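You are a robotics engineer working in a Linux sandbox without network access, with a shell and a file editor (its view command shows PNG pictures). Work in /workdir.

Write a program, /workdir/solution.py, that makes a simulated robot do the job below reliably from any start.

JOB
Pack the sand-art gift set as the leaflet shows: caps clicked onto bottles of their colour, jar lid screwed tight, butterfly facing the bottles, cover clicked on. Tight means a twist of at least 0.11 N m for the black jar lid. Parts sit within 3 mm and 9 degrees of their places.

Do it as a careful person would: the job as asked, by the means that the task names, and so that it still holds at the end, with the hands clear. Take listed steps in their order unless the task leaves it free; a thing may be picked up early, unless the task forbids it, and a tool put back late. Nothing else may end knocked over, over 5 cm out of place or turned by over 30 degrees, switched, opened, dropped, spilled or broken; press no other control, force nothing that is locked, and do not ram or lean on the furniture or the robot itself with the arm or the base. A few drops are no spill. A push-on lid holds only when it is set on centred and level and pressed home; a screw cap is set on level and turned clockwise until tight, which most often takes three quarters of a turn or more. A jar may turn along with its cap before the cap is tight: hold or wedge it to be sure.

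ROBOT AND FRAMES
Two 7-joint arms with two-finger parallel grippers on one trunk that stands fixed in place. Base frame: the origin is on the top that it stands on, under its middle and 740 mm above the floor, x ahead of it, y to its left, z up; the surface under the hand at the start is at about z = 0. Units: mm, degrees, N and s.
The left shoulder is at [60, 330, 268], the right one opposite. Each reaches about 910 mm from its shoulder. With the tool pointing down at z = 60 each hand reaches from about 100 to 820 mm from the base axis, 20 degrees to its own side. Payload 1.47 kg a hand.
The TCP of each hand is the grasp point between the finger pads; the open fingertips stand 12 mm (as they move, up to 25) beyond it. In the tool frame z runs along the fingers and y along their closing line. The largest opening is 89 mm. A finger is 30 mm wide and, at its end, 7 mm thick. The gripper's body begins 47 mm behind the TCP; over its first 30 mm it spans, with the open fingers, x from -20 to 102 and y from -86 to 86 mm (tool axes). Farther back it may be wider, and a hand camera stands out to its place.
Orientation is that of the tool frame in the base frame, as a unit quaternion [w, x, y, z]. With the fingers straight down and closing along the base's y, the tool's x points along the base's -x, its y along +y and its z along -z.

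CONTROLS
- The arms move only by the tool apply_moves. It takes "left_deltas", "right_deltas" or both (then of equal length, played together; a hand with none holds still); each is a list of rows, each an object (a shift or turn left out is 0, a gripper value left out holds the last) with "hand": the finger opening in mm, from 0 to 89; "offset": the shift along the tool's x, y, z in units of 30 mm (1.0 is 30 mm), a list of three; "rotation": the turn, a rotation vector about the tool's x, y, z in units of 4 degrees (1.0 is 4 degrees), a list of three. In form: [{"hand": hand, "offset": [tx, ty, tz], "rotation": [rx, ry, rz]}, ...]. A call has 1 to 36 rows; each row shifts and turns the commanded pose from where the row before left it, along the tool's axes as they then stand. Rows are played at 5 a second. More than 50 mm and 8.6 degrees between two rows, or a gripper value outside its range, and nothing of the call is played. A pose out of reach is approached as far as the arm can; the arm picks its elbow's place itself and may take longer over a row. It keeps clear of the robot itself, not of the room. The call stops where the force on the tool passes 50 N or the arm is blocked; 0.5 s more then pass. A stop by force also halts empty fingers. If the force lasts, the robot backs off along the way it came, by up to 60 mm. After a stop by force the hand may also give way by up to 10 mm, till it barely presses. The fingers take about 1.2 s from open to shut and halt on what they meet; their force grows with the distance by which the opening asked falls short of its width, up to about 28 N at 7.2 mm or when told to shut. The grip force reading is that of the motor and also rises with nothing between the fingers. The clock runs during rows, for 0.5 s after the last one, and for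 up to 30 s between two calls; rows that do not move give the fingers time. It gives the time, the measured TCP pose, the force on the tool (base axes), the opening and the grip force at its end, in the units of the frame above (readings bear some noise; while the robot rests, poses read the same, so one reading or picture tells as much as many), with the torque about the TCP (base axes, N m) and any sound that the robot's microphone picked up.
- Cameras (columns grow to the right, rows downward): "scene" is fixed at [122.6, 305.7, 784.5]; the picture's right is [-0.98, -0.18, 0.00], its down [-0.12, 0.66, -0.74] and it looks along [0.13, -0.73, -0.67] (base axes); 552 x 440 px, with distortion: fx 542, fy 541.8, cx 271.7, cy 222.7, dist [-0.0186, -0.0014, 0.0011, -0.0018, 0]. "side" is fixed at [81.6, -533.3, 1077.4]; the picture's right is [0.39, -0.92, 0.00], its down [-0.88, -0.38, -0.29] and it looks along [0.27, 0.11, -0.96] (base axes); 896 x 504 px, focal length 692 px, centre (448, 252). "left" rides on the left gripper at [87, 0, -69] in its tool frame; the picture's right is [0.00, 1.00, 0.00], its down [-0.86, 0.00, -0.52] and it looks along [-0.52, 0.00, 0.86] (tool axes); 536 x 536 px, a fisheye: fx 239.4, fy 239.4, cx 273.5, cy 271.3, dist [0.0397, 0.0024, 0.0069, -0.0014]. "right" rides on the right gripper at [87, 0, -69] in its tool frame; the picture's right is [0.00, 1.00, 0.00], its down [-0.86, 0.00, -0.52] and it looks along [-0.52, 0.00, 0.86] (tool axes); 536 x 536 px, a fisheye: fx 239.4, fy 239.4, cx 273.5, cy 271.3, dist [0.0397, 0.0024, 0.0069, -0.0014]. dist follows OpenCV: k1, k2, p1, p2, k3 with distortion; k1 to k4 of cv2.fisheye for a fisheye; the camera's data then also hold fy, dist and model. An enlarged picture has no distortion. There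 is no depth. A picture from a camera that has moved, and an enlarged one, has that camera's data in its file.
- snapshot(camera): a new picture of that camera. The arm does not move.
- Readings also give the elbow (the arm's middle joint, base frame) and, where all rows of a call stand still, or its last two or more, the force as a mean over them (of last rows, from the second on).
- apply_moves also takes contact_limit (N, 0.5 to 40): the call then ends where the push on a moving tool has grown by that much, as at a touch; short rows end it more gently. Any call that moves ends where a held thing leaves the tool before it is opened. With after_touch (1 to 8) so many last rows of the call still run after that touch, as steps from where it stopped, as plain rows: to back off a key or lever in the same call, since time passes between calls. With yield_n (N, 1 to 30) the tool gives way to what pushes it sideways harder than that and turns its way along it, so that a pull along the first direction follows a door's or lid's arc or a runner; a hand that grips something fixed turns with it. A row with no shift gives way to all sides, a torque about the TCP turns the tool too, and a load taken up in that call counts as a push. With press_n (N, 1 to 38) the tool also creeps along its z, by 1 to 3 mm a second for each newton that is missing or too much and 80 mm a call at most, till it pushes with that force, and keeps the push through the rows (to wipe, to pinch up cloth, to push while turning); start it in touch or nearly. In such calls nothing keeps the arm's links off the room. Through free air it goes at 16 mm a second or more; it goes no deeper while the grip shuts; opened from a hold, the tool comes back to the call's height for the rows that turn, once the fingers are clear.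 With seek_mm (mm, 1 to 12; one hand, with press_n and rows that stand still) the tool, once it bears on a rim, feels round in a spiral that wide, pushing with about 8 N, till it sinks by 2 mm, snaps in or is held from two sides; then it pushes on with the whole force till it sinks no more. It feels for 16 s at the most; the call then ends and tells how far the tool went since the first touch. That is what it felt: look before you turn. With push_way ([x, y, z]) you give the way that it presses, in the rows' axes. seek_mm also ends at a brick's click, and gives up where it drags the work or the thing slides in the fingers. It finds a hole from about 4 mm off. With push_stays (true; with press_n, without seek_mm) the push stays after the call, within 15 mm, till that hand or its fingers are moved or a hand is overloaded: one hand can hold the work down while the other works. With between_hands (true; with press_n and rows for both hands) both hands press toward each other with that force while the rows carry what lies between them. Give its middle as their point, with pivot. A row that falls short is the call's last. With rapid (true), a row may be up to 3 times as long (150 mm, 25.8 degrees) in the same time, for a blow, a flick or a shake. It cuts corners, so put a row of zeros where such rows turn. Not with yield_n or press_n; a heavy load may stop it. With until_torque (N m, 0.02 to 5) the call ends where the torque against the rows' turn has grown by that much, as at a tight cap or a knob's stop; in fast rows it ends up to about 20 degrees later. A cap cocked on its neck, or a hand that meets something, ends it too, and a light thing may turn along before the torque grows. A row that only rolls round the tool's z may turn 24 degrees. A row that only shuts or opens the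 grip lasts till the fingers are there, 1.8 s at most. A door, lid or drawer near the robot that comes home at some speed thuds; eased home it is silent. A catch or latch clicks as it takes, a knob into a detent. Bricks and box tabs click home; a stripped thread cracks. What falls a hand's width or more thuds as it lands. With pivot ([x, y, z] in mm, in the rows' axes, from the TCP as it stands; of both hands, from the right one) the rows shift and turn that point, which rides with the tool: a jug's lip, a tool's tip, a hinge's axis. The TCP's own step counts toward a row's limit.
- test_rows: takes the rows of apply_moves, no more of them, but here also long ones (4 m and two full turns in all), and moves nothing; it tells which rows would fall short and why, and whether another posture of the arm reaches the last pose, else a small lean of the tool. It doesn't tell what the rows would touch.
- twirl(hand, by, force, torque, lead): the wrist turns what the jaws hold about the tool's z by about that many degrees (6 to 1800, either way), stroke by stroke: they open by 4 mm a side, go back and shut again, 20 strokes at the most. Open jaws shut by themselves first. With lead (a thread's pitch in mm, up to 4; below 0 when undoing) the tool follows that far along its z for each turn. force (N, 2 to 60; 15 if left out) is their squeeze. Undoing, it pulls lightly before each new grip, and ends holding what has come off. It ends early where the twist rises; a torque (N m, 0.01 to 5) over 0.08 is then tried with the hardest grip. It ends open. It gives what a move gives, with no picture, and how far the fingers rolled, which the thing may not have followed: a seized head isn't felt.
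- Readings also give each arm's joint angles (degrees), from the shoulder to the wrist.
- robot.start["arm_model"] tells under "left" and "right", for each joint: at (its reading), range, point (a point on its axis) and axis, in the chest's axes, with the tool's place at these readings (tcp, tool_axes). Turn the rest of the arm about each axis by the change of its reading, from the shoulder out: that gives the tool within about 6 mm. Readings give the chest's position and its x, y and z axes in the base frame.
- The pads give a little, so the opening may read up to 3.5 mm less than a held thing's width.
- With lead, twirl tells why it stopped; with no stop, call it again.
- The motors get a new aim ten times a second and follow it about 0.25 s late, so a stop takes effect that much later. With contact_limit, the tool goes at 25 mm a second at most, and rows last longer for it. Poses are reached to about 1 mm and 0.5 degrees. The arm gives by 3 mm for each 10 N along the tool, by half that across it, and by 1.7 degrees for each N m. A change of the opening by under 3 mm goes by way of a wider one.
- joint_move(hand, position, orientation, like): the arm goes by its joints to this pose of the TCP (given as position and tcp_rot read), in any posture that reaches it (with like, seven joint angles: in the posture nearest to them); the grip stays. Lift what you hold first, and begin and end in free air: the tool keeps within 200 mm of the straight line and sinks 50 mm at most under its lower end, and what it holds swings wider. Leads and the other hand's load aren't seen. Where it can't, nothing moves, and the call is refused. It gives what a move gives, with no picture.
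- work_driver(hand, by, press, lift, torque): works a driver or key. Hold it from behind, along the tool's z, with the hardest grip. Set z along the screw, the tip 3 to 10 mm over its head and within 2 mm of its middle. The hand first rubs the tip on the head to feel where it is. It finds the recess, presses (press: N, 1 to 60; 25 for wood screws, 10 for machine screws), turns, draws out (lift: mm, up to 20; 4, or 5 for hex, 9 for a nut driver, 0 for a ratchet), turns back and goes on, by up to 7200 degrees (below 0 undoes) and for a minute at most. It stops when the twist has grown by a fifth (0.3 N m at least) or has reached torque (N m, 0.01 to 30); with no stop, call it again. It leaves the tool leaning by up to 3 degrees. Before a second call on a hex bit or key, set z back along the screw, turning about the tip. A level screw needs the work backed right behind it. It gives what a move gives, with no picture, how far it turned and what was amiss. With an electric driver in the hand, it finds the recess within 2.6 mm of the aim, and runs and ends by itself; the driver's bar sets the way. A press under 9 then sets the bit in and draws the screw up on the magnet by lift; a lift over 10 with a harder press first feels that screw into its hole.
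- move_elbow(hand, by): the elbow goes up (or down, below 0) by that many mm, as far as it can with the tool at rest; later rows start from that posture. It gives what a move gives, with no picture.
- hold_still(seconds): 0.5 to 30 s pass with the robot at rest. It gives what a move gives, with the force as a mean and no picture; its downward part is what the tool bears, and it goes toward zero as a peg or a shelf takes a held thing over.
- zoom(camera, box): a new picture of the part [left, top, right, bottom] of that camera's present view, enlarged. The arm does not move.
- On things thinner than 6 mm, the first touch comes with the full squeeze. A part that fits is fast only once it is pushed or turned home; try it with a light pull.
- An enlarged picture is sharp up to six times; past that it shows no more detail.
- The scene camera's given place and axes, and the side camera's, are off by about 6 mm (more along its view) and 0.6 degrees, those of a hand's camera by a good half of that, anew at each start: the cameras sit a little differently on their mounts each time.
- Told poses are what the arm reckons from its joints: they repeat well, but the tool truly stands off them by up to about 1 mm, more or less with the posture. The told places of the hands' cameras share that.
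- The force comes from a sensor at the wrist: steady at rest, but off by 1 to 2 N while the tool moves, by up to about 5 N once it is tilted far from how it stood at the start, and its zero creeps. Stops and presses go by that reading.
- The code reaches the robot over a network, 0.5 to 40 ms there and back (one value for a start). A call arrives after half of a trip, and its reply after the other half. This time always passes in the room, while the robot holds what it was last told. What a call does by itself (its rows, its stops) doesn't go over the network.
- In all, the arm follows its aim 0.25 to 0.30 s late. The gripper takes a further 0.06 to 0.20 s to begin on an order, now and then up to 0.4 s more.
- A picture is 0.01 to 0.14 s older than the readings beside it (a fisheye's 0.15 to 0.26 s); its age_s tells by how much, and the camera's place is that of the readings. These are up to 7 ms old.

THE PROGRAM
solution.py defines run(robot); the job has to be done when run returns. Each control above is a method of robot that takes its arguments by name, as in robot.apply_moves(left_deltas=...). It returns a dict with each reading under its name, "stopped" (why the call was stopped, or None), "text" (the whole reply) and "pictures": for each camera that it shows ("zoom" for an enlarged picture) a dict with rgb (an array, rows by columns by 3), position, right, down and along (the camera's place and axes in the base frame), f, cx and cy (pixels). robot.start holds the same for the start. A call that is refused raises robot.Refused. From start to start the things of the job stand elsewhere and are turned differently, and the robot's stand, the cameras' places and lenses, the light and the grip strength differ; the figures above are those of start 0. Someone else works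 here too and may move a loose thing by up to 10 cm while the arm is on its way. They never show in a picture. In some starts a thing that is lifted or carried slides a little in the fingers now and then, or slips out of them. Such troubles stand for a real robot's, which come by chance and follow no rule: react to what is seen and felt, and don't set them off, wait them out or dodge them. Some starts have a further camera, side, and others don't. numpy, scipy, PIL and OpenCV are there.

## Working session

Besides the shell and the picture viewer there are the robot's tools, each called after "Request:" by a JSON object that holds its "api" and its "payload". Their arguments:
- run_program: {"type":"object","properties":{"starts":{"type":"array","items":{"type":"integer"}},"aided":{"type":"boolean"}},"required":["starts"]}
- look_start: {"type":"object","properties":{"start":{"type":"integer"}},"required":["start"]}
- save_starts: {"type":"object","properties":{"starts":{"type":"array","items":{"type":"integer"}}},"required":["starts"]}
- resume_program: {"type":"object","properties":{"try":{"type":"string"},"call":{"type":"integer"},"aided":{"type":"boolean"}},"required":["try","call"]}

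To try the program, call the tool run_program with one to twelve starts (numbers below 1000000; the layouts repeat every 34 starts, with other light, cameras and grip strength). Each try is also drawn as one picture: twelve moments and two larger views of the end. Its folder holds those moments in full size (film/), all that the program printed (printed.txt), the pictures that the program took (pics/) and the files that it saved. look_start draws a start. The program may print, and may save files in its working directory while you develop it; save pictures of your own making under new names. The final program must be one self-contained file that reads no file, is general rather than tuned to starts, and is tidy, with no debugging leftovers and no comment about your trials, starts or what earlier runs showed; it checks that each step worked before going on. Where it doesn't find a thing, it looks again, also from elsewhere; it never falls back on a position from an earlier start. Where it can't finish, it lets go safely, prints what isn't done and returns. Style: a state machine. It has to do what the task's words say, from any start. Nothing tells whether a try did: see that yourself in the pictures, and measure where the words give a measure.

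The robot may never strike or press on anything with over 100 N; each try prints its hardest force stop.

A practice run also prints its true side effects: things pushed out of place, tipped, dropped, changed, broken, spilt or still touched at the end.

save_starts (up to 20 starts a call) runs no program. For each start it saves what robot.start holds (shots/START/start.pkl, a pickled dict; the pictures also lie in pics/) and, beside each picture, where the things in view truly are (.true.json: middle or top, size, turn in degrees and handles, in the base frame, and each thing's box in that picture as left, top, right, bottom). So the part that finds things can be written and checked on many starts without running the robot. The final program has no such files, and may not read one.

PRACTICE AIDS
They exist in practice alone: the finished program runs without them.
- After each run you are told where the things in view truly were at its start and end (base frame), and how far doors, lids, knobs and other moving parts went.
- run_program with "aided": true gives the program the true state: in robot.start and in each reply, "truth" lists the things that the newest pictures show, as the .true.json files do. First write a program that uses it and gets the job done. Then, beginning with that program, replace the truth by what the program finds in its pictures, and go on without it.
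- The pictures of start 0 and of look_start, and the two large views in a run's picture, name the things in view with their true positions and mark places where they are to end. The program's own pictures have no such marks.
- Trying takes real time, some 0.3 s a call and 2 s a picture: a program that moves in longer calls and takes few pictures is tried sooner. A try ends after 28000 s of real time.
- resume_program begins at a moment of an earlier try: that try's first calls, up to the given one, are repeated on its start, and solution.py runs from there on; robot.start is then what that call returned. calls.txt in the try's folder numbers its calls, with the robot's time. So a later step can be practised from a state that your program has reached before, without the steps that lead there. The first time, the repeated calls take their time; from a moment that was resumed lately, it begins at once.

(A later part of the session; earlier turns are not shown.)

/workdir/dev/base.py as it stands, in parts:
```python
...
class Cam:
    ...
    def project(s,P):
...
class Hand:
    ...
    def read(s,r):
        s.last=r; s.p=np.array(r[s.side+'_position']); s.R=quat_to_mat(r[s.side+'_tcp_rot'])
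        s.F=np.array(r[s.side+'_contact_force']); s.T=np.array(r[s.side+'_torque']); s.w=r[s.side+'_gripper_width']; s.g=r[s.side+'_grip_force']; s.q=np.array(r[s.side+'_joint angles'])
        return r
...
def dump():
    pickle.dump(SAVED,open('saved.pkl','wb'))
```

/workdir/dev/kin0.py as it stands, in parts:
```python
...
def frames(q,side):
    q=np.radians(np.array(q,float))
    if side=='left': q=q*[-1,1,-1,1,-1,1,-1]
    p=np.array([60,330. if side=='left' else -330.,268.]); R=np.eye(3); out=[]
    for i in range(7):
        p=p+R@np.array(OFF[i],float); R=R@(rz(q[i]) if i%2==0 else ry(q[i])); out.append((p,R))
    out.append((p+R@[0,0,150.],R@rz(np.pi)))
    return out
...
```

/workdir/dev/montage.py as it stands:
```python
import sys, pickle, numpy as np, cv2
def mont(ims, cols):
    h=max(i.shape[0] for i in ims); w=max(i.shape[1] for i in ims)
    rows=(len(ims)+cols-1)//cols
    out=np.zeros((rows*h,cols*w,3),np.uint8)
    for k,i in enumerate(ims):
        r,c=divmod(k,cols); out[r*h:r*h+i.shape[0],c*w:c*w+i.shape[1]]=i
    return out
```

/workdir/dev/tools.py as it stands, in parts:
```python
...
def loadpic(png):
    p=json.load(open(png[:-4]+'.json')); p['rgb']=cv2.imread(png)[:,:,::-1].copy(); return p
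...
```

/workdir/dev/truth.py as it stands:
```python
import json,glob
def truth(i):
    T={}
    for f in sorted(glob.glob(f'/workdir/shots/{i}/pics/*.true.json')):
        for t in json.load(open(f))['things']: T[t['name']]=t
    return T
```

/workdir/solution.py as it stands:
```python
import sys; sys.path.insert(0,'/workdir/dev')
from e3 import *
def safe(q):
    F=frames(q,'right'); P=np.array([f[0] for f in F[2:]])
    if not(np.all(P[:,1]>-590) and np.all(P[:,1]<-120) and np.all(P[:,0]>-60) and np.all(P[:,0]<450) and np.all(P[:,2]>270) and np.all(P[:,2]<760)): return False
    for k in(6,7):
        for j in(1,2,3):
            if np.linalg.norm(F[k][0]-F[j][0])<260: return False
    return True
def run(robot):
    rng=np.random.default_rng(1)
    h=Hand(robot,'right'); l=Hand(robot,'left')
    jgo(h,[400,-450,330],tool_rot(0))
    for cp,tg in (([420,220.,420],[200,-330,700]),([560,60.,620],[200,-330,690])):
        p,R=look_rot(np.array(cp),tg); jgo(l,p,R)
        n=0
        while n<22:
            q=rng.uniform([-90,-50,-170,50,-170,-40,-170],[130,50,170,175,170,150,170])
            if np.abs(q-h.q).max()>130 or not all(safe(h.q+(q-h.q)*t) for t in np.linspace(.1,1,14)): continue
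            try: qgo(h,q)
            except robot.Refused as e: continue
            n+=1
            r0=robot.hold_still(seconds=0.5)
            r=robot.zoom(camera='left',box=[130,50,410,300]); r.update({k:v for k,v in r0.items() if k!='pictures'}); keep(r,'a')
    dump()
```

Request:
{"api": "run_program", "payload": {"starts": [23], "aided": true}}

```text
start 23: the program crashed; ended at 112 s after 107 calls; force stops 0; side effects: none; picture: runs/011_start23/film.png
truly, at the start (base frame, mm): red sand bottle middle [425.0, -583.0, 39.0], turned 39.0 degrees; yellow sand bottle middle [347.0, -691.0, 39.0], turned -69.0 degrees; green sand bottle middle [489.0, -567.0, 39.0], turned -154.0 degrees; blue sand bottle middle [571.0, -652.0, 27.0], turned -115.0 degrees; pink sand bottle middle [216.0, -641.0, 39.0], turned 40.0 degrees; glitter jar middle [484.0, -645.0, 33.0], turned 158.0 degrees; orange funnel middle [193.0, -300.0, 22.0], turned 9.0 degrees; stick tube middle [163.0, -483.0, 34.0], turned -124.0 degrees; teal brush middle [271.0, -425.0, 47.0], turned -90.0 degrees; butterfly card pack middle [271.0, -155.0, 51.0], turned -90.0 degrees; red nozzle cap middle [541.0, -702.0, 13.0], turned -35.0 degrees; yellow nozzle cap middle [185.0, -586.0, 13.0], turned 93.0 degrees; green nozzle cap middle [221.0, -513.0, 25.0], turned -24.0 degrees; blue nozzle cap middle [173.0, -378.0, 13.0], turned -63.0 degrees; pink nozzle cap middle [277.0, -596.0, 25.0], turned 155.0 degrees; black jar lid middle [102.0, -669.0, 6.0], turned -176.0 degrees
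truly, at the end (base frame, mm): red sand bottle middle [425.0, -583.0, 39.0], turned 39.0 degrees; yellow sand bottle middle [347.0, -691.0, 39.0], turned -69.0 degrees; green sand bottle middle [489.0, -567.0, 39.0], turned -154.0 degrees; blue sand bottle middle [571.0, -652.0, 27.0], turned -115.0 degrees; pink sand bottle middle [216.0, -641.0, 39.0], turned 40.0 degrees; glitter jar middle [484.0, -645.0, 33.0], turned 158.0 degrees; orange funnel middle [193.0, -300.0, 22.0], turned 9.0 degrees; stick tube middle [163.0, -483.0, 34.0], turned -124.0 degrees; teal brush middle [271.0, -425.0, 47.0], turned -90.0 degrees; butterfly card pack middle [271.0, -155.0, 51.0], turned -90.0 degrees; red nozzle cap middle [541.0, -702.0, 13.0], turned -35.0 degrees; yellow nozzle cap middle [185.0, -586.0, 13.0], turned 93.0 degrees; green nozzle cap middle [221.0, -513.0, 25.0], turned -24.0 degrees; blue nozzle cap middle [173.0, -378.0, 13.0], turned -63.0 degrees; pink nozzle cap middle [277.0, -596.0, 25.0], turned 155.0 degrees; black jar lid middle [102.0, -669.0, 6.0], turned -176.0 degrees
.2 -24.2  58.7 -21.7] got [-70.1 -35.7  58.8 134.8 -26.6  60.  -19.8] 41.0
want [-72.7 -45.5  33.5 101.9  37.8 114.7  36.5] got [-68.9 -44.1  32.7 102.4  36.  112.7  38.7] 44.8
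want [-71.3 -33.5  12.3 137.2  87.2 131.8 104.5] got [-65.5 -33.    8.2 137.4  85.9 128.8 104.8] 52.6
want [-63.6 -46.8   6.5 134.5  28.8  91.1  36.7] got [-61.9 -46.5   5.4 134.6  28.3  90.5  37.3] 56.5
want [-66.8 -35.7  48.2 102.    1.3  86.5  72.7] got [-65.4 -34.6  47.8 101.8   0.2  86.7  73.6] 59.2
want [-60.9 -30.7  65.3 116.8  26.9 119.5 -49.1] got [-63.  -33.1  66.1 116.6  27.8 120.7 -51.3] 64.9
want [-59.4 -17.8  51.7 120.3  -5.9  98.2   1.5] got [-56.4 -16.5  49.3 120.2  -6.8  98.4   2.9] 67.8
want [-17.2 -18.9  -6.5 115.  -92.7 148.7  44.8] got [-18.9 -19.   -5.2 115.3 -92.3 148.2  44.7] 73.6
want [-86.2 -43.   55.8 128.5 -71.  143.6  40.9] got [-85.5 -42.4  55.6 128.4 -71.1 144.1  41.2] 77.6
want [ -48.6  -22.1   59.5  129.4 -131.7  135.6   -8.5] got [ -49.3  -22.1   60.2  129.  -131.3  135.6   -8.4] 81.6
want [   6.4  -15.7   -2.9  164.6 -144.6  149.  -121.2] got [   5.1  -15.8   -1.4  164.6 -143.8  148.6 -120.8] 86.3
want [ -89.3  -26.2   81.3  144.7  -49.7   96.4 -104.8] got [ -88.4  -23.5   81.   144.5  -50.8   98.4 -103.4] 90.7
want [ 28.3 -19.8 -13.3 101.7  -8.8 130.9 -54.7] got [ 27.  -19.7 -12.3 101.8  -8.8 130.7 -55. ] 95.5
want [ -14.5  -24.2   14.9   95.6  -73.3  118.3 -147.3] got [ -14.8  -24.1   15.    95.4  -73.   118.3 -147.5] 100.1
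want [  -9.   -20.   -14.9  134.3   55.5   84.1 -155.7] got [  -7.7  -19.8  -16.1  134.1   55.1   84.1 -155.6] 106.0
want [  60.3   45.2 -123.5   80.8   26.6  132.5  -36.2] got [  62.    43.3 -122.5   80.8   25.3  131.7  -34. ] 110.9
Traceback (most recent call last):
  File "solution.py", line 15, in run
    p,R=look_rot(np.array(cp),tg); jgo(l,p,R)
                                   ~~~^^^^^^^
  File "/workdir/dev/kin0.py", line 53, in jgo
    def jgo(h,p,R): return qgo(h,best_ik(p,R,h.side,h.q))
                           ~~~^^^^^^^^^^^^^^^^^^^^^^^^^^^
  File "/workdir/dev/kin0.py", line 48, in qgo
    q=np.array(q,float); q0=h.q.copy(); n=int(np.ceil(np.abs(q-q0).max()/hop+1e-6))
                                          ~~~^^^^^^^^^^^^^^^^^^^^^^^^^^^^^^^^^^^^^^
ValueError: cannot convert float NaN to integer
```

```bash
cd /workdir; d=$(ls -d runs/* | tail -1); python3 - <<E
import sys; sys.path.insert(0,'dev')
from tools import *
D=pickle.load(open('$d/saved.pkl','rb'))
cv2.imwrite('view/a.png',mont([cv2.resize(p['rgb'][::-1,::-1,::-1],None,fx=.7,fy=.7) for t,c,p,r in D[::6]],4))
E
```

```text
Traceback (most recent call last):
  File "<stdin>", line 3, in <module>
FileNotFoundError: [Errno 2] No such file or directory: 'runs/011_start23/saved.pkl'
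```

View /workdir/view/a.png

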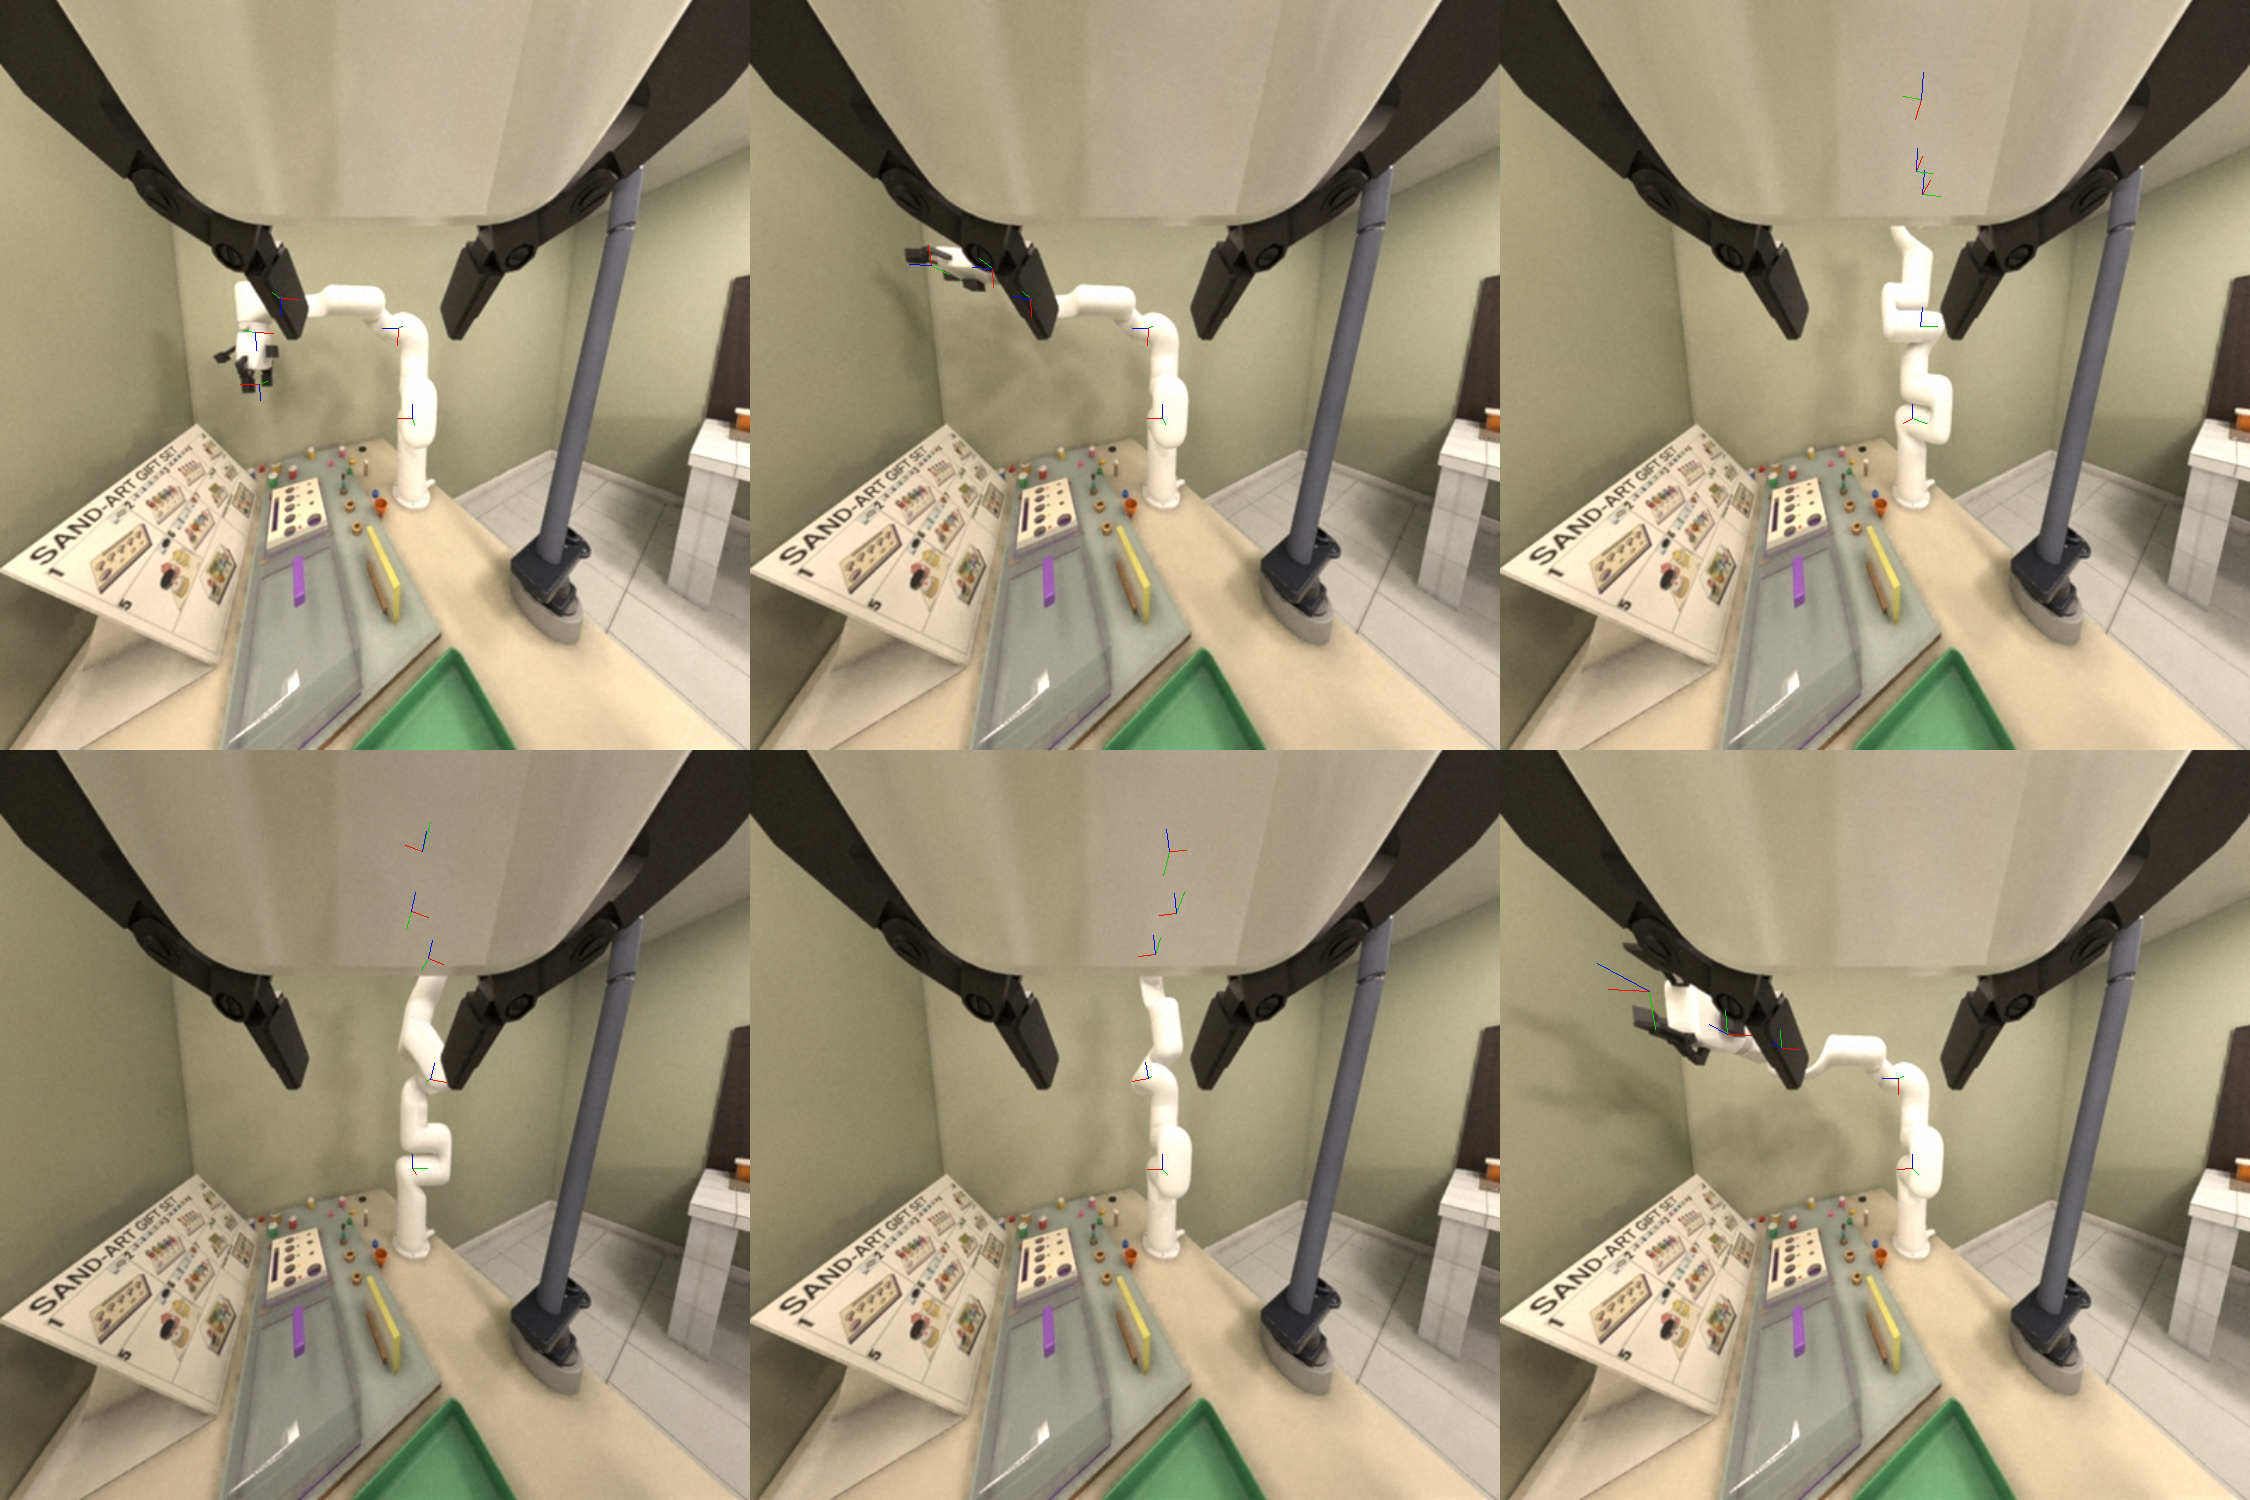

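```bash
cd /workdir; cat > dev/carve.py <<'E'
import sys; sys.path.insert(0,'/workdir/dev')
from tools import *
from kin0 import *
import re
d='runs/011_start23/'
Q=[np.array(re.search(r'got \[(.*?)\]',l).group(1).split(),float) for l in open(d+'printed.txt') if l.startswith('want')][2:]
P=[loadpic(f) for f in sorted(glob.glob(d+'pics/*zoom.png'))]
print(len(Q),len(P))
def bgmask(rgb):
    a=cv2.GaussianBlur(rgb.astype(np.float32),(0,0),1)
    return (a[...,2]/(a[...,1]+1)<0.86)&(a[...,1]>60)&(a[...,0]<a[...,1]*1.06)
if __name__=='__main__':
    cv2.imwrite('view/a.png',mont([cv2.resize(np.where(bgmask(p['rgb'])[...,None],p['rgb']//[3,1,3],p['rgb']).astype(np.uint8)[::-1,::-1,::-1],None,fx=.6,fy=.6) for p in P[::3]],4))
E
python3 dev/carve.py
```

```text
22 22
```

View /workdir/view/a.png

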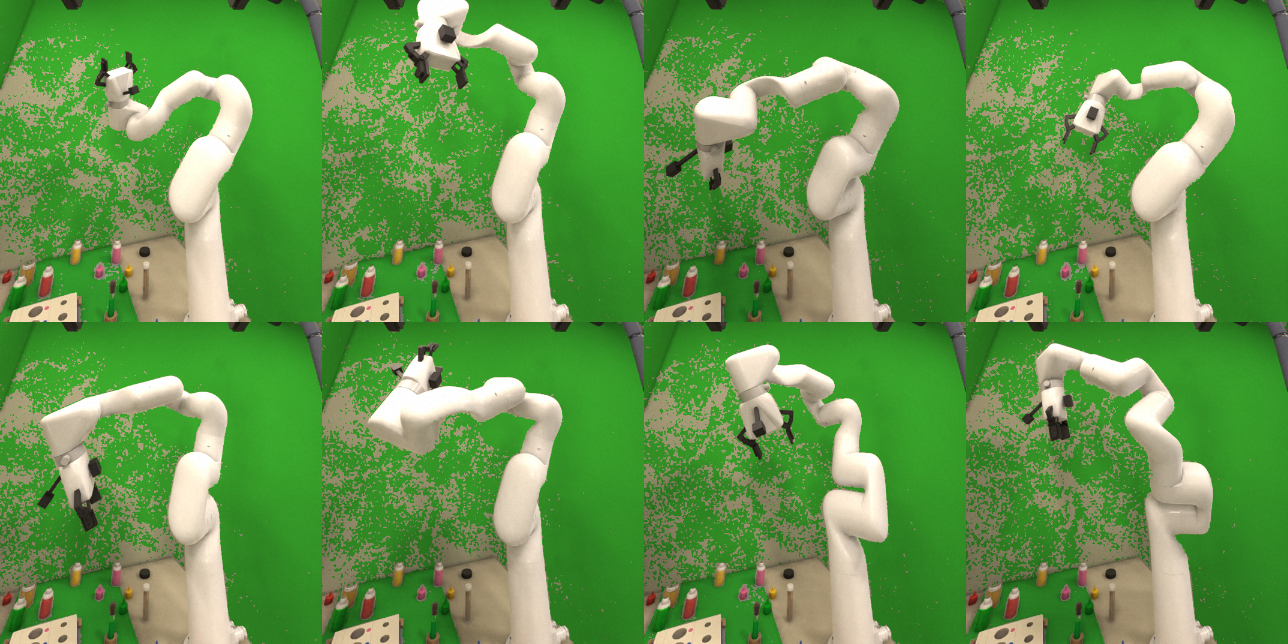

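```bash
cd /workdir; cat > dev/carve2.py <<'E'
from carve import *
def bg(rgb):
    a=cv2.GaussianBlur(rgb.astype(np.float32),(0,0),1)
    return (a[...,2]/(a[...,1]+1)<0.835)&(a[...,1]>70)
V=[(Cam(p),bg(p['rgb']),frames(q,'right')) for p,q in zip(P,Q)]
for t,c,p,r in pickle.load(open('runs/010_start23/saved.pkl','rb')): V.append((Cam(p),bg(p['rgb']),frames(r['right_joint angles'],'right')))
box={0:((-100,100),(-100,100),(-270,80)),1:((-100,100),(-100,200),(-80,260)),2:((-100,150),(-150,100),(-130,100)),3:((-160,100),(-200,100),(-80,240)),4:((-100,100),(-100,140),(-220,80)),5:((-150,80),(-100,100),(-80,120))}
ims=[]; VOX={}
for k,b in box.items():
    ax=[np.arange(lo,hi,4.) for lo,hi in b]; G=np.stack(np.meshgrid(*ax,indexing='ij'),-1); n=np.zeros(G.shape[:3])
    for cam,m,F in V:
        uv=np.round(cam.project(F[k][0]+G@F[k][1].T)).astype(int); ok=(uv>=0).all(-1)&(uv<536).all(-1)
        uv=uv.clip(0,535); n+=ok&m[uv[...,1],uv[...,0]]
    occ=n<=1; VOX[k]=G[occ]
    for drop,(i,j) in ((1,(0,2)),(0,(1,2))):
        a=occ.sum(drop).T.astype(float); im=cv2.resize((np.clip(a*6+60*(a>0),0,255)).astype(np.uint8),None,fx=6,fy=6,interpolation=0); im=cv2.cvtColor(im,cv2.COLOR_GRAY2BGR)
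        for u in range(-200,300,50):
            c=int((u-b[i][0]+2)*1.5); cv2.line(im,(c,0),(c,999),(0,0,200) if u else (0,255,0),1); cv2.putText(im,str(u),(c+1,10),0,.35,(0,255,255),1)
            r=int((u-b[j][0]+2)*1.5); cv2.line(im,(0,r),(999,r),(0,0,200) if u else (0,255,0),1); cv2.putText(im,str(u),(1,r-2),0,.35,(0,255,255),1)
        cv2.putText(im,f'{k} {"xyz"[i]}z',(30,40),0,.7,(255,255,0),2); ims.append(im)
cv2.imwrite('view/a.png',mont(ims,4)); pickle.dump(VOX,open('dev/vox.pkl','wb'))
E
python3 dev/carve2.py
```

```text
22 22
```

View /workdir/view/a.png

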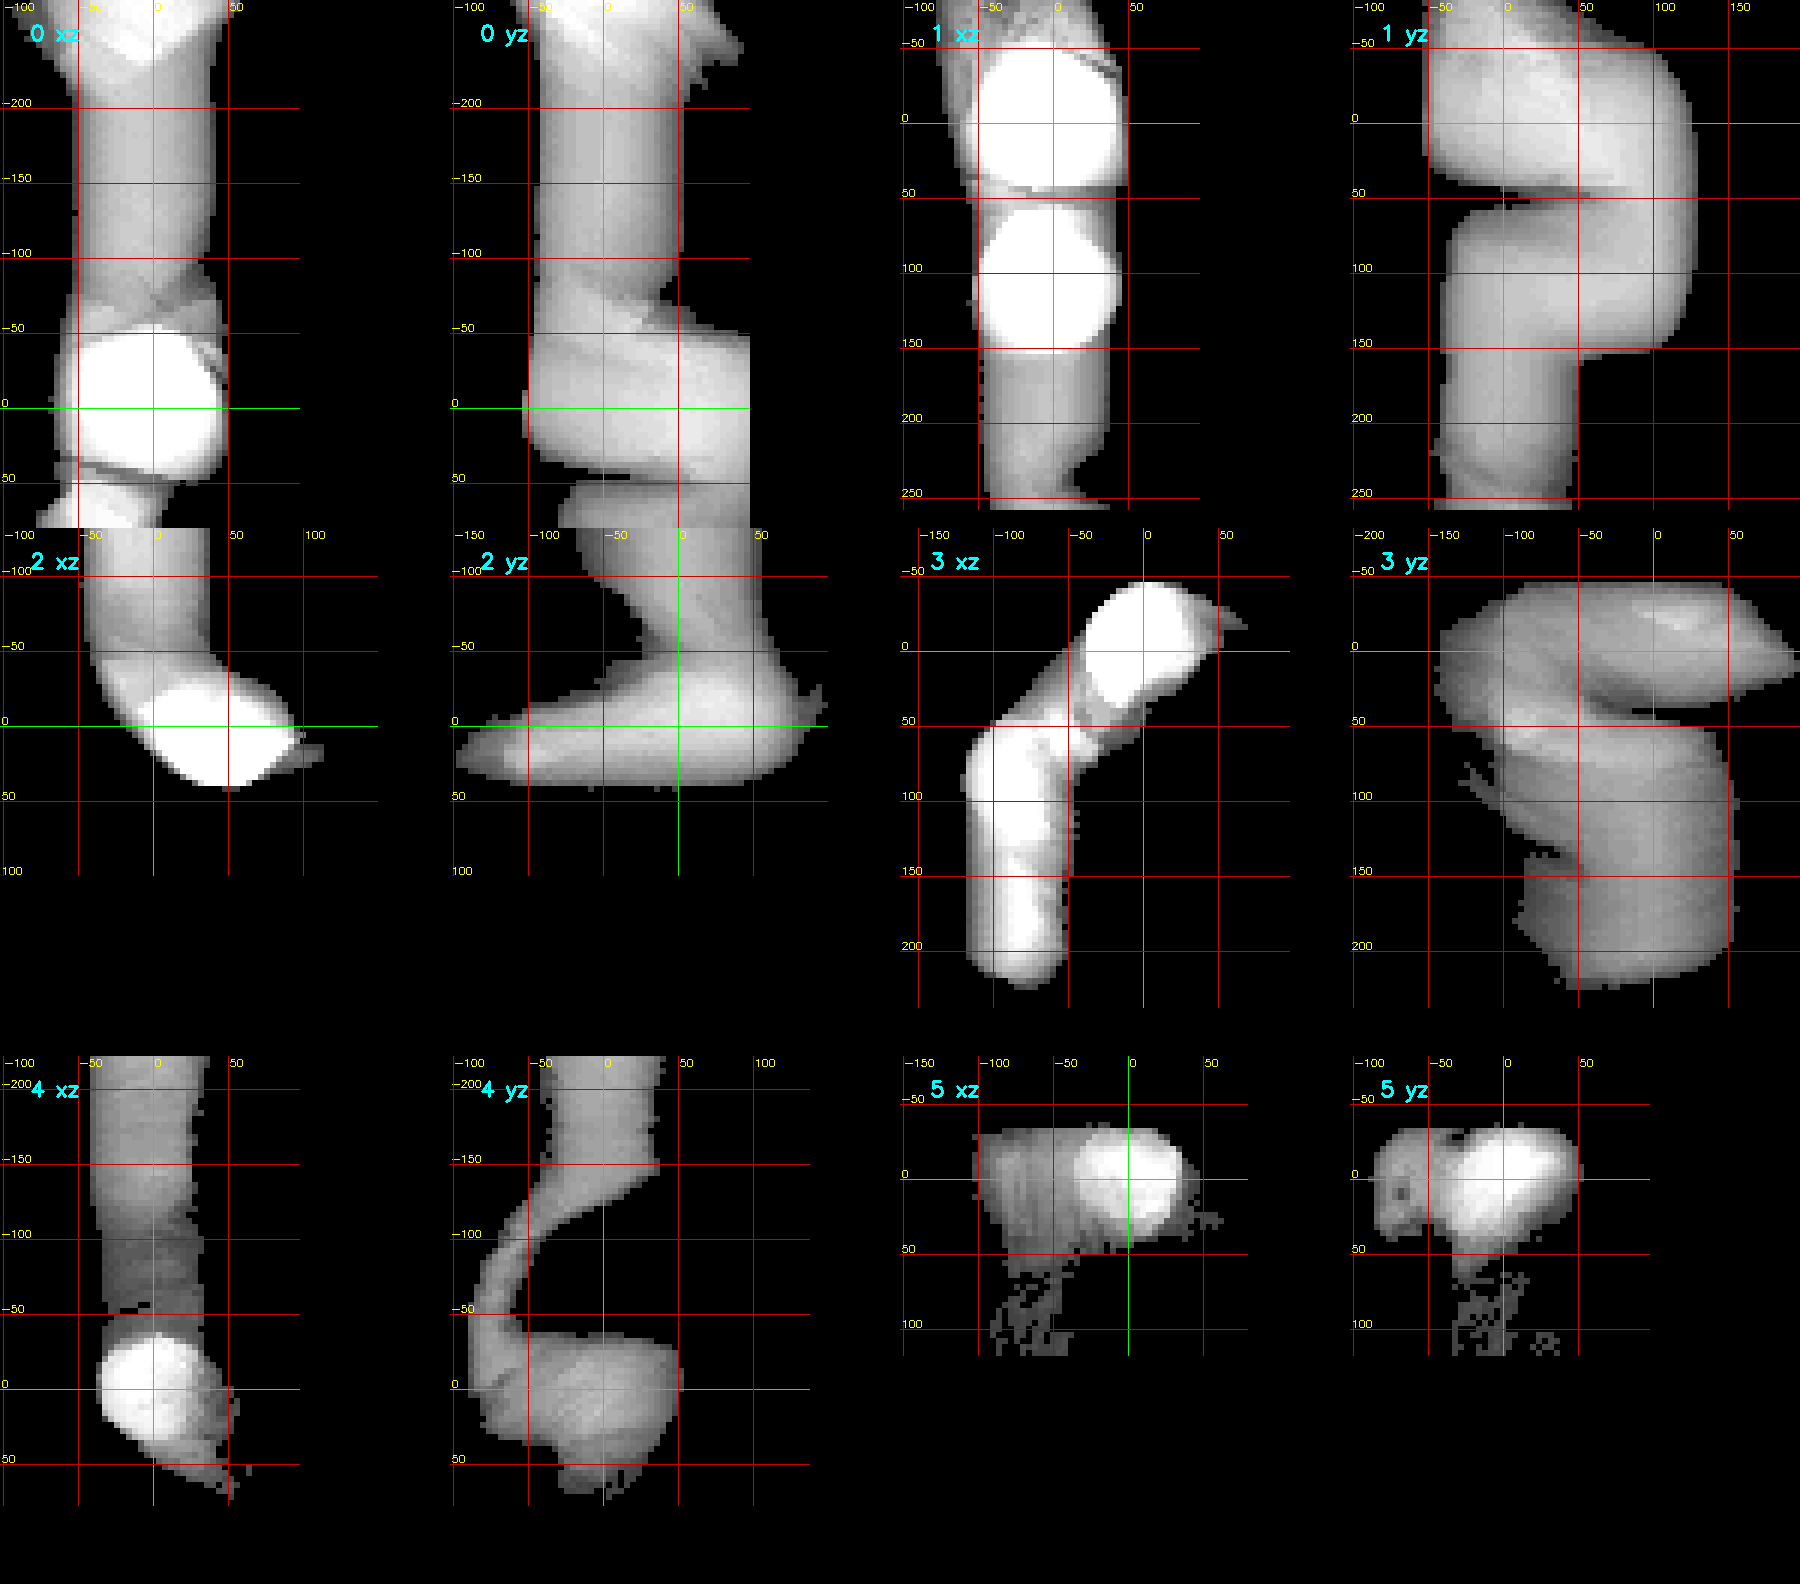

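```bash
cd /workdir; mkdir -p src; cat > src/10_geometry.py <<'E'
# ---------------------------------------------------------------- geometry

X, Y, UP = np.eye(3)
DOWN = np.diag([-1.0, 1.0, -1.0])


def unit(v):
    v = np.asarray(v, float)
    return v / np.maximum(np.linalg.norm(v, axis=-1, keepdims=True), 1e-12)


def spin(axis, degrees):
    """Rotation matrices about coordinate axis 0, 1 or 2, for one angle or an array of them."""
    a = np.radians(np.asarray(degrees, float))
    i, j = (axis + 1) % 3, (axis + 2) % 3
    m = np.zeros(a.shape + (3, 3))
    m[..., axis, axis] = 1
    m[..., i, i] = m[..., j, j] = np.cos(a)
    m[..., j, i] = np.sin(a)
    m[..., i, j] = -np.sin(a)
    return m


def turn(vector):
    """The rotation matrix of a rotation vector in degrees."""
    return Rotation.from_rotvec(vector, degrees=True).as_matrix()


def turn_of(matrix):
    return Rotation.from_matrix(matrix).as_rotvec(degrees=True)


def angle_between(a, b):
    return np.degrees(np.arccos(np.clip(np.sum(unit(a) * unit(b), -1), -1, 1)))


def shortest_turn(a, b):
    """The smallest rotation that takes direction a to direction b."""
    return turn(unit(np.cross(a, b)) * angle_between(a, b))


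def frame_along(axis):
    """A rotation whose third column is the axis."""
    side = unit(np.cross(axis, X if abs(axis[0]) < 0.8 else Y))
    return np.column_stack([side, np.cross(axis, side), axis])


def heading(degrees):
    return spin(2, degrees)[..., 0]


def tool_axes(yaw, pitch=0.0):
    """Fingers down, turned by yaw; a positive pitch raises the camera's side."""
    return spin(2, yaw) @ DOWN @ spin(1, pitch)


class Pose:
    """A place and an orientation."""

    def __init__(self, p, R=np.eye(3)):
        self.p, self.R = np.array(p, float), np.array(R, float)

    def __matmul__(self, other):
        return Pose(self.at(other.p), self.R @ other.R)

    def __add__(self, shift):
        return Pose(self.p + shift, self.R)

    def at(self, points):
        return self.p + np.asarray(points, float) @ self.R.T

    def local(self, points):
        return (np.asarray(points, float) - self.p) @ self.R

    def inverse(self):
        return Pose(-self.p @ self.R, self.R.T)

    @property
    def axis(self):
        return self.R[:, 2]

    @property
    def tilt(self):
        return angle_between(self.axis, UP)


class Solid:
    """An obstacle: a box, or a cylinder about its z axis."""

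    def __init__(self, pose, low, high, is_round=False):
        low, high = np.array(low, float), np.array(high, float)
        self.pose = Pose(pose.at((low + high) / 2), pose.R)
        self.half, self.is_round = (high - low) / 2, is_round

    @classmethod
    def cylinder(cls, pose, radius, z0, z1):
        return cls(pose, (-radius, -radius, z0), (radius, radius, z1), True)

    def distance(self, points):
        q = np.abs(self.pose.local(points))
        if self.is_round:
            d = np.stack([np.hypot(q[..., 0], q[..., 1]), q[..., 2]], -1) - self.half[1:]
        else:
            d = q - self.half
        return np.sqrt(np.sum(np.maximum(d, 0) ** 2, -1)) + np.minimum(d.max(-1), 0)


def clearance(centres, radii, solids):
    """The least gap between each set of balls (the last but one axis) and the solids."""
    gap = np.full(centres.shape[:-2], 200.0)
    flat = centres.reshape(-1, 3)
    low, high = flat.min(0), flat.max(0)
    middle, reach = (low + high) / 2, np.linalg.norm(high - low) / 2 + radii.max() + 40
    for solid in solids:
        if solid.distance(middle) < reach:
            gap = np.minimum(gap, (solid.distance(centres) - radii).min(-1))
    return gap
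E
cat > src/20_body.py <<'E'
# ---------------------------------------------------------------- the robot's body

SHOULDERS = {"left": np.array([60.0, 330.0, 268.0]), "right": np.array([60.0, -330.0, 268.0])}
JOINT_SIGNS = {"left": np.array([-1, 1, -1, 1, -1, 1, -1]), "right": np.ones(7)}
JOINT_LOW = np.array([-175, -116, -175, -3, -175, -95, -175])
JOINT_HIGH = np.array([175, 118, 175, 181, 175, 178, 175])
LINK_OFFSETS = np.array([(0, 0, 0), (0, 0, 0), (0, 0, 293), (52.5, 0, 0), (-77.5, 0, 342.5),
                         (0, 0, 0), (-76, 0, 97), (0, 0, 150)], float)
LINK_CAPSULES = [  # link, the path of its middle line, radius
    (1, [(0, 0, 0), (0, 82, 0), (0, 82, 105), (0, 0, 105)], 53),
    (1, [(0, 0, 140), (0, 0, 220)], 46),
    (2, [(0, 0, -55), (52, 8, 0), (52, -40, 0)], 47),
    (3, [(0, -80, 0), (-77, -78, 85), (-77, 0, 85)], 46),
    (3, [(-77, 0, 120), (-77, 0, 180)], 41),
    (4, [(0, -12, -140), (0, -56, -80), (0, -56, -35)], 36),
    (5, [(0, -54, 0), (0, 16, 0)], 40),
    (5, [(-38, 0, 0), (-76, 0, 0), (-76, 0, 85)], 43),
]
FULLY_OPEN = 89.0
CAMERA_MOUNT = Pose((87, 0, -69), spin(1, -31.1) @ spin(2, 90))


def link_balls():
    balls = []
    for link, path, radius in LINK_CAPSULES:
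        path = np.array(path, float)
        balls.append((link, *path[0], radius))
        for a, b in zip(path, path[1:]):
            steps = int(np.ceil(np.linalg.norm(b - a) / 42))
            balls += [(link, *(a + (b - a) * (k + 1) / steps), radius) for k in range(steps)]
    balls = np.array(balls)
    return balls[:, 0].astype(int), balls[:, 1:4], balls[:, 4]


BALL_LINKS, BALL_CENTRES, BALL_RADII = link_balls()


def fingertip(width):
    """How far the fingertips stand beyond the TCP at this opening."""
    return np.sqrt(55 ** 2 - (width / 2 - 9) ** 2) - 30


def hand_balls(width):
    """Balls (x, y, z, radius) that cover the gripper, in the tool frame."""
    tip, half = fingertip(width), width / 2
    knuckle = np.array([0, np.interp(width, [0, 25, 50, 89], [43, 54, 65, 78]),
                        np.interp(width, [0, 25, 50, 89], [-42, -48, -54, -68])])
    pin = np.array([0, half + 9, tip - 47])
    finger = [(x, half + 3.5, tip - z, 3.5) for x in (-12, -4, 4, 12) for z in (3.3, 11, 20, 34)]
    finger += [(x, half + 7, tip - z, 6) for x in (-3, 3) for z in (16, 30)]
    finger += [(*(pin + x * X), 10) for x in (-5, 5)] + [(*(pin + knuckle) / 2, 10), (*knuckle, 11)]
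    side = finger + [(x, y, -55, 10) for x in (-11, 21) for y in (14, 42)]
    side += [(4, 22, -88, 31), (0, 12, -125, 38), (-46, 7, -91, 12), (-46, 7, -110, 12)]
    middle = [(0, 0, -160, 39), (0, -42, -165, 12), (91, 0, -82, 21), (68, 0, -101, 9), (50, 0, -112, 9)]
    side = np.array(side, float)
    return np.vstack([side, side * [1, -1, 1, 1], middle])


def link_frames(side, q):
    """Origins and axes of the seven links and the tool, for rows of joint angles."""
    q = np.atleast_2d(q) * JOINT_SIGNS[side]
    p, R = np.tile(SHOULDERS[side], (len(q), 1)), np.tile(np.eye(3), (len(q), 1, 1))
    origins, axes = [], []
    for i, offset in enumerate(LINK_OFFSETS):
        p = p + R @ offset
        R = R @ (spin(2, 180) if i == 7 else spin(2 - i % 2, q[:, i]))
        origins.append(p)
        axes.append(R)
    return np.stack(origins, 1), np.stack(axes, 1)


def tool_pose(side, q):
    origins, axes = link_frames(side, q)
    return Pose(origins[0, 7], axes[0, 7])


def body_balls(side, q, carried):
    """Centres of the arm's balls, and of the balls that ride with the tool."""
    origins, axes = link_frames(side, q)
    arm = origins[:, BALL_LINKS] + np.einsum("nbij,bj->nbi", axes[:, BALL_LINKS], BALL_CENTRES)
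    hand = origins[:, 7, None] + carried[:, :3] @ axes[:, 7].transpose(0, 2, 1)
    return arm, hand


def postures(side, pose, step=4.0):
    """The joint angles that put the tool at the pose, sampled over the last joint."""
    q7 = np.arange(-170.0, 171.0, step)
    R6 = pose.R @ spin(2, 180 - q7)
    wrist = pose.at(-LINK_OFFSETS[7]) - R6 @ LINK_OFFSETS[6] - SHOULDERS[side]
    upper, fore = LINK_OFFSETS[2] + LINK_OFFSETS[3], LINK_OFFSETS[4]
    cosine = (np.sum(wrist ** 2, 1) - upper @ upper - fore @ fore) / (
        2 * np.linalg.norm(upper) * np.linalg.norm(fore))
    u = unit(wrist)
    ux, uz = np.sum(u * R6[..., 0], 1), np.sum(u * R6[..., 2], 1)
    found = []
    with np.errstate(invalid="ignore", divide="ignore"):
        q4 = np.degrees(np.arccos(cosine) + np.arctan2(upper[0], upper[2]) - np.arctan2(fore[0], fore[2]))
        v = unit(spin(1, -q4) @ upper + fore)
        for flip in (1, -1):
            q6 = -np.degrees(np.arctan2(ux, uz) + flip * np.arccos(v[:, 2] / np.hypot(ux, uz)))
            R5 = R6 @ spin(1, -q6)
            z = R5[..., 2]
            x = (u - v[:, 2:] * z) / v[:, :1]
            R4 = np.stack([x, np.cross(z, x), z], -1)
            q5 = np.degrees(np.arctan2(np.sum(R4[..., 1] * R5[..., 0], 1), np.sum(x * R5[..., 0], 1)))
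            R3 = R4 @ spin(1, -q4)
            for s in (1, -1):
                q1, q2, q3 = np.degrees([np.arctan2(s * R3[:, 1, 2], s * R3[:, 0, 2]),
                                         s * np.arccos(R3[:, 2, 2]),
                                         np.arctan2(s * R3[:, 2, 1], -s * R3[:, 2, 0])])
                found.append(np.column_stack([q1, q2, q3, q4, q5, (q6 + 180) % 360 - 180, q7]))
    q = np.vstack(found) * JOINT_SIGNS[side]
    return q[np.all((q > JOINT_LOW + 4) & (q < JOINT_HIGH - 1), 1)]


def follow(side, q, pose, steps=3):
    """Where rows of joint angles end up when the tool goes to a nearby pose with the least motion."""
    q = np.array(q, float, ndmin=2)
    for k in range(steps + 2):
        origins, axes = link_frames(side, q)
        spins = np.stack([axes[:, i, :, 2 - i % 2] for i in range(7)], 1) * JOINT_SIGNS[side][:, None]
        jacobian = np.concatenate([np.cross(spins, origins[:, 7:] - origins[:, :7]) / 300, spins], 2)
        error = np.hstack([(pose.p - origins[:, 7]) / 300,
                           np.radians(turn_of(pose.R @ axes[:, 7].transpose(0, 2, 1)))])
        gram = jacobian.transpose(0, 2, 1) @ jacobian + 1e-4 * np.eye(6)
        change = (jacobian @ np.linalg.solve(gram, error[..., None]))[..., 0]
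        q += np.degrees(change) / max(steps - k, 1)
    return q


def self_gap(side, arm, hand, radii):
    """The least gap between parts of one arm that can meet."""
    def between(a, ra, b, rb):
        square = np.sum(a * a, 2)[:, :, None] + np.sum(b * b, 2)[:, None] - 2 * a @ b.transpose(0, 2, 1)
        return (np.sqrt(np.maximum(square, 0)) - ra[:, None] - rb).min((1, 2))

    near, fore, far = BALL_LINKS <= 1, (BALL_LINKS == 3) | (BALL_LINKS == 4), BALL_LINKS >= 4
    foot = Pose(SHOULDERS[side] * [1, 1, 0])
    column = [Solid.cylinder(foot, 48, 0, 268), Solid.cylinder(foot, 64, 0, 16),
              Solid(foot, (-100, -30, 0), (0, 30, 60))]
    moving = np.concatenate([arm[:, BALL_LINKS >= 2], hand], 1)
    return np.min([
        clearance(moving, np.append(BALL_RADII[BALL_LINKS >= 2], radii), column),
        between(np.concatenate([arm[:, far], hand], 1), np.append(BALL_RADII[far], radii),
                arm[:, near], BALL_RADII[near]),
        between(hand, radii, arm[:, fore], BALL_RADII[fore])], 0)
E
cat > src/00_head.py <<'E'
"""Packs the sand-art gift set in the leaflet's order."""
from itertools import product

import cv2
import numpy as np
from scipy import ndimage
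from scipy.optimize import least_squares
from scipy.spatial.transform import Rotation
E
cat > dev/build.py <<'E'
import glob,sys
def source(upto='99'):
    fs=[f for f in sorted(glob.glob('/workdir/src/*.py')) if f.split('/')[-1][:2]<=upto]
    return '\n\n'.join(open(f).read().rstrip('\n')+'\n' for f in fs)
if __name__=='__main__':
    open('/workdir/dev/sol.py','w').write(source())
    if len(sys.argv)>1:
        s=source()
        for f in sys.argv[1:]:
            if f!='final': s+='\n\n'+open(f).read()
        open('/workdir/solution.py','w').write(s)
E
python3 dev/build.py; python3 - <<'E'
import sys; sys.path.insert(0,'dev')
import tools as t, pickle, cv2, time
from sol import *
np.set_printoptions(precision=2,suppress=True)
q=np.array([-33.3,15.1,-12.9,97.8,40.6,94.6,22.9])
hb=hand_balls(0); a,h=body_balls('right',q,hb); print('min y',(a[0,:,1]-BALL_RADII).min(),BALL_LINKS[(a[0,:,1]-BALL_RADII).argmin()],(h[0,:,1]-hb[:,3]).min(),len(BALL_RADII),len(hb))
for side in('left','right'):
    P=tool_pose(side,q); t0=time.time(); Q=postures(side,P); print(len(Q),time.time()-t0,np.abs(link_frames(side,Q)[0][:,7]-P.p).max(),np.abs(link_frames(side,Q)[1][:,7]-P.R).max(),np.abs(Q-q).max(1).min())
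    q2=follow(side,q,P+[50,20,-80]); print(q2,tool_pose(side,q2).p-P.p)
print(CAMERA_MOUNT.R.T)
ims=[]
for i,c in [(21,'scene'),(16,'scene'),(27,'side'),(18,'side')]:
    s=pickle.load(open(f'shots/{i}/start.pkl','rb')); cam=t.Cam(s['pictures'][c]); im=cam.rgb[:,:,::-1].copy()
    for side in('left','right'):
        hb=hand_balls(89); a,h=body_balls(side,s[side+'_joint angles'],hb); m=np.zeros(im.shape[:2],np.uint8)
        for p,r in zip(np.vstack([a[0],h[0]]),np.append(BALL_RADII,hb[:,3])):
            u=cam.project(p); d=(p-cam.p)@cam.R[:,2]
            if d>100: cv2.circle(m,tuple(u.astype(int)),int(r*cam.f/d),1,-1)
        cv2.drawContours(im,cv2.findContours(m,cv2.RETR_LIST,cv2.CHAIN_APPROX_NONE)[0],-1,(0,0,255),1)
    ims.append(im)
cv2.imwrite('view/a.png',t.mont([ims[0],ims[2],ims[1],ims[3]],2))
E
```

```text
min y -749.6586182348888 5 -686.0179107606446 38 69
76 0.0007719993591308594 4.547473508864641e-13 1.3322676295501878e-15 6.477455890366853
[[-33.13  29.02 -11.3   90.65  43.6   88.79  19.7 ]] [ 50.  20. -80.]
76 0.0004124641418457031 9.094947017729282e-13 1.9984014443252818e-15 6.477455890366622
[[-30.11  23.89 -10.16  98.44  44.21  84.36  20.72]] [ 50.  20. -80.]
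[[ 0.    1.    0.  ]
 [-0.86  0.   -0.52]
 [-0.52  0.    0.86]]
```

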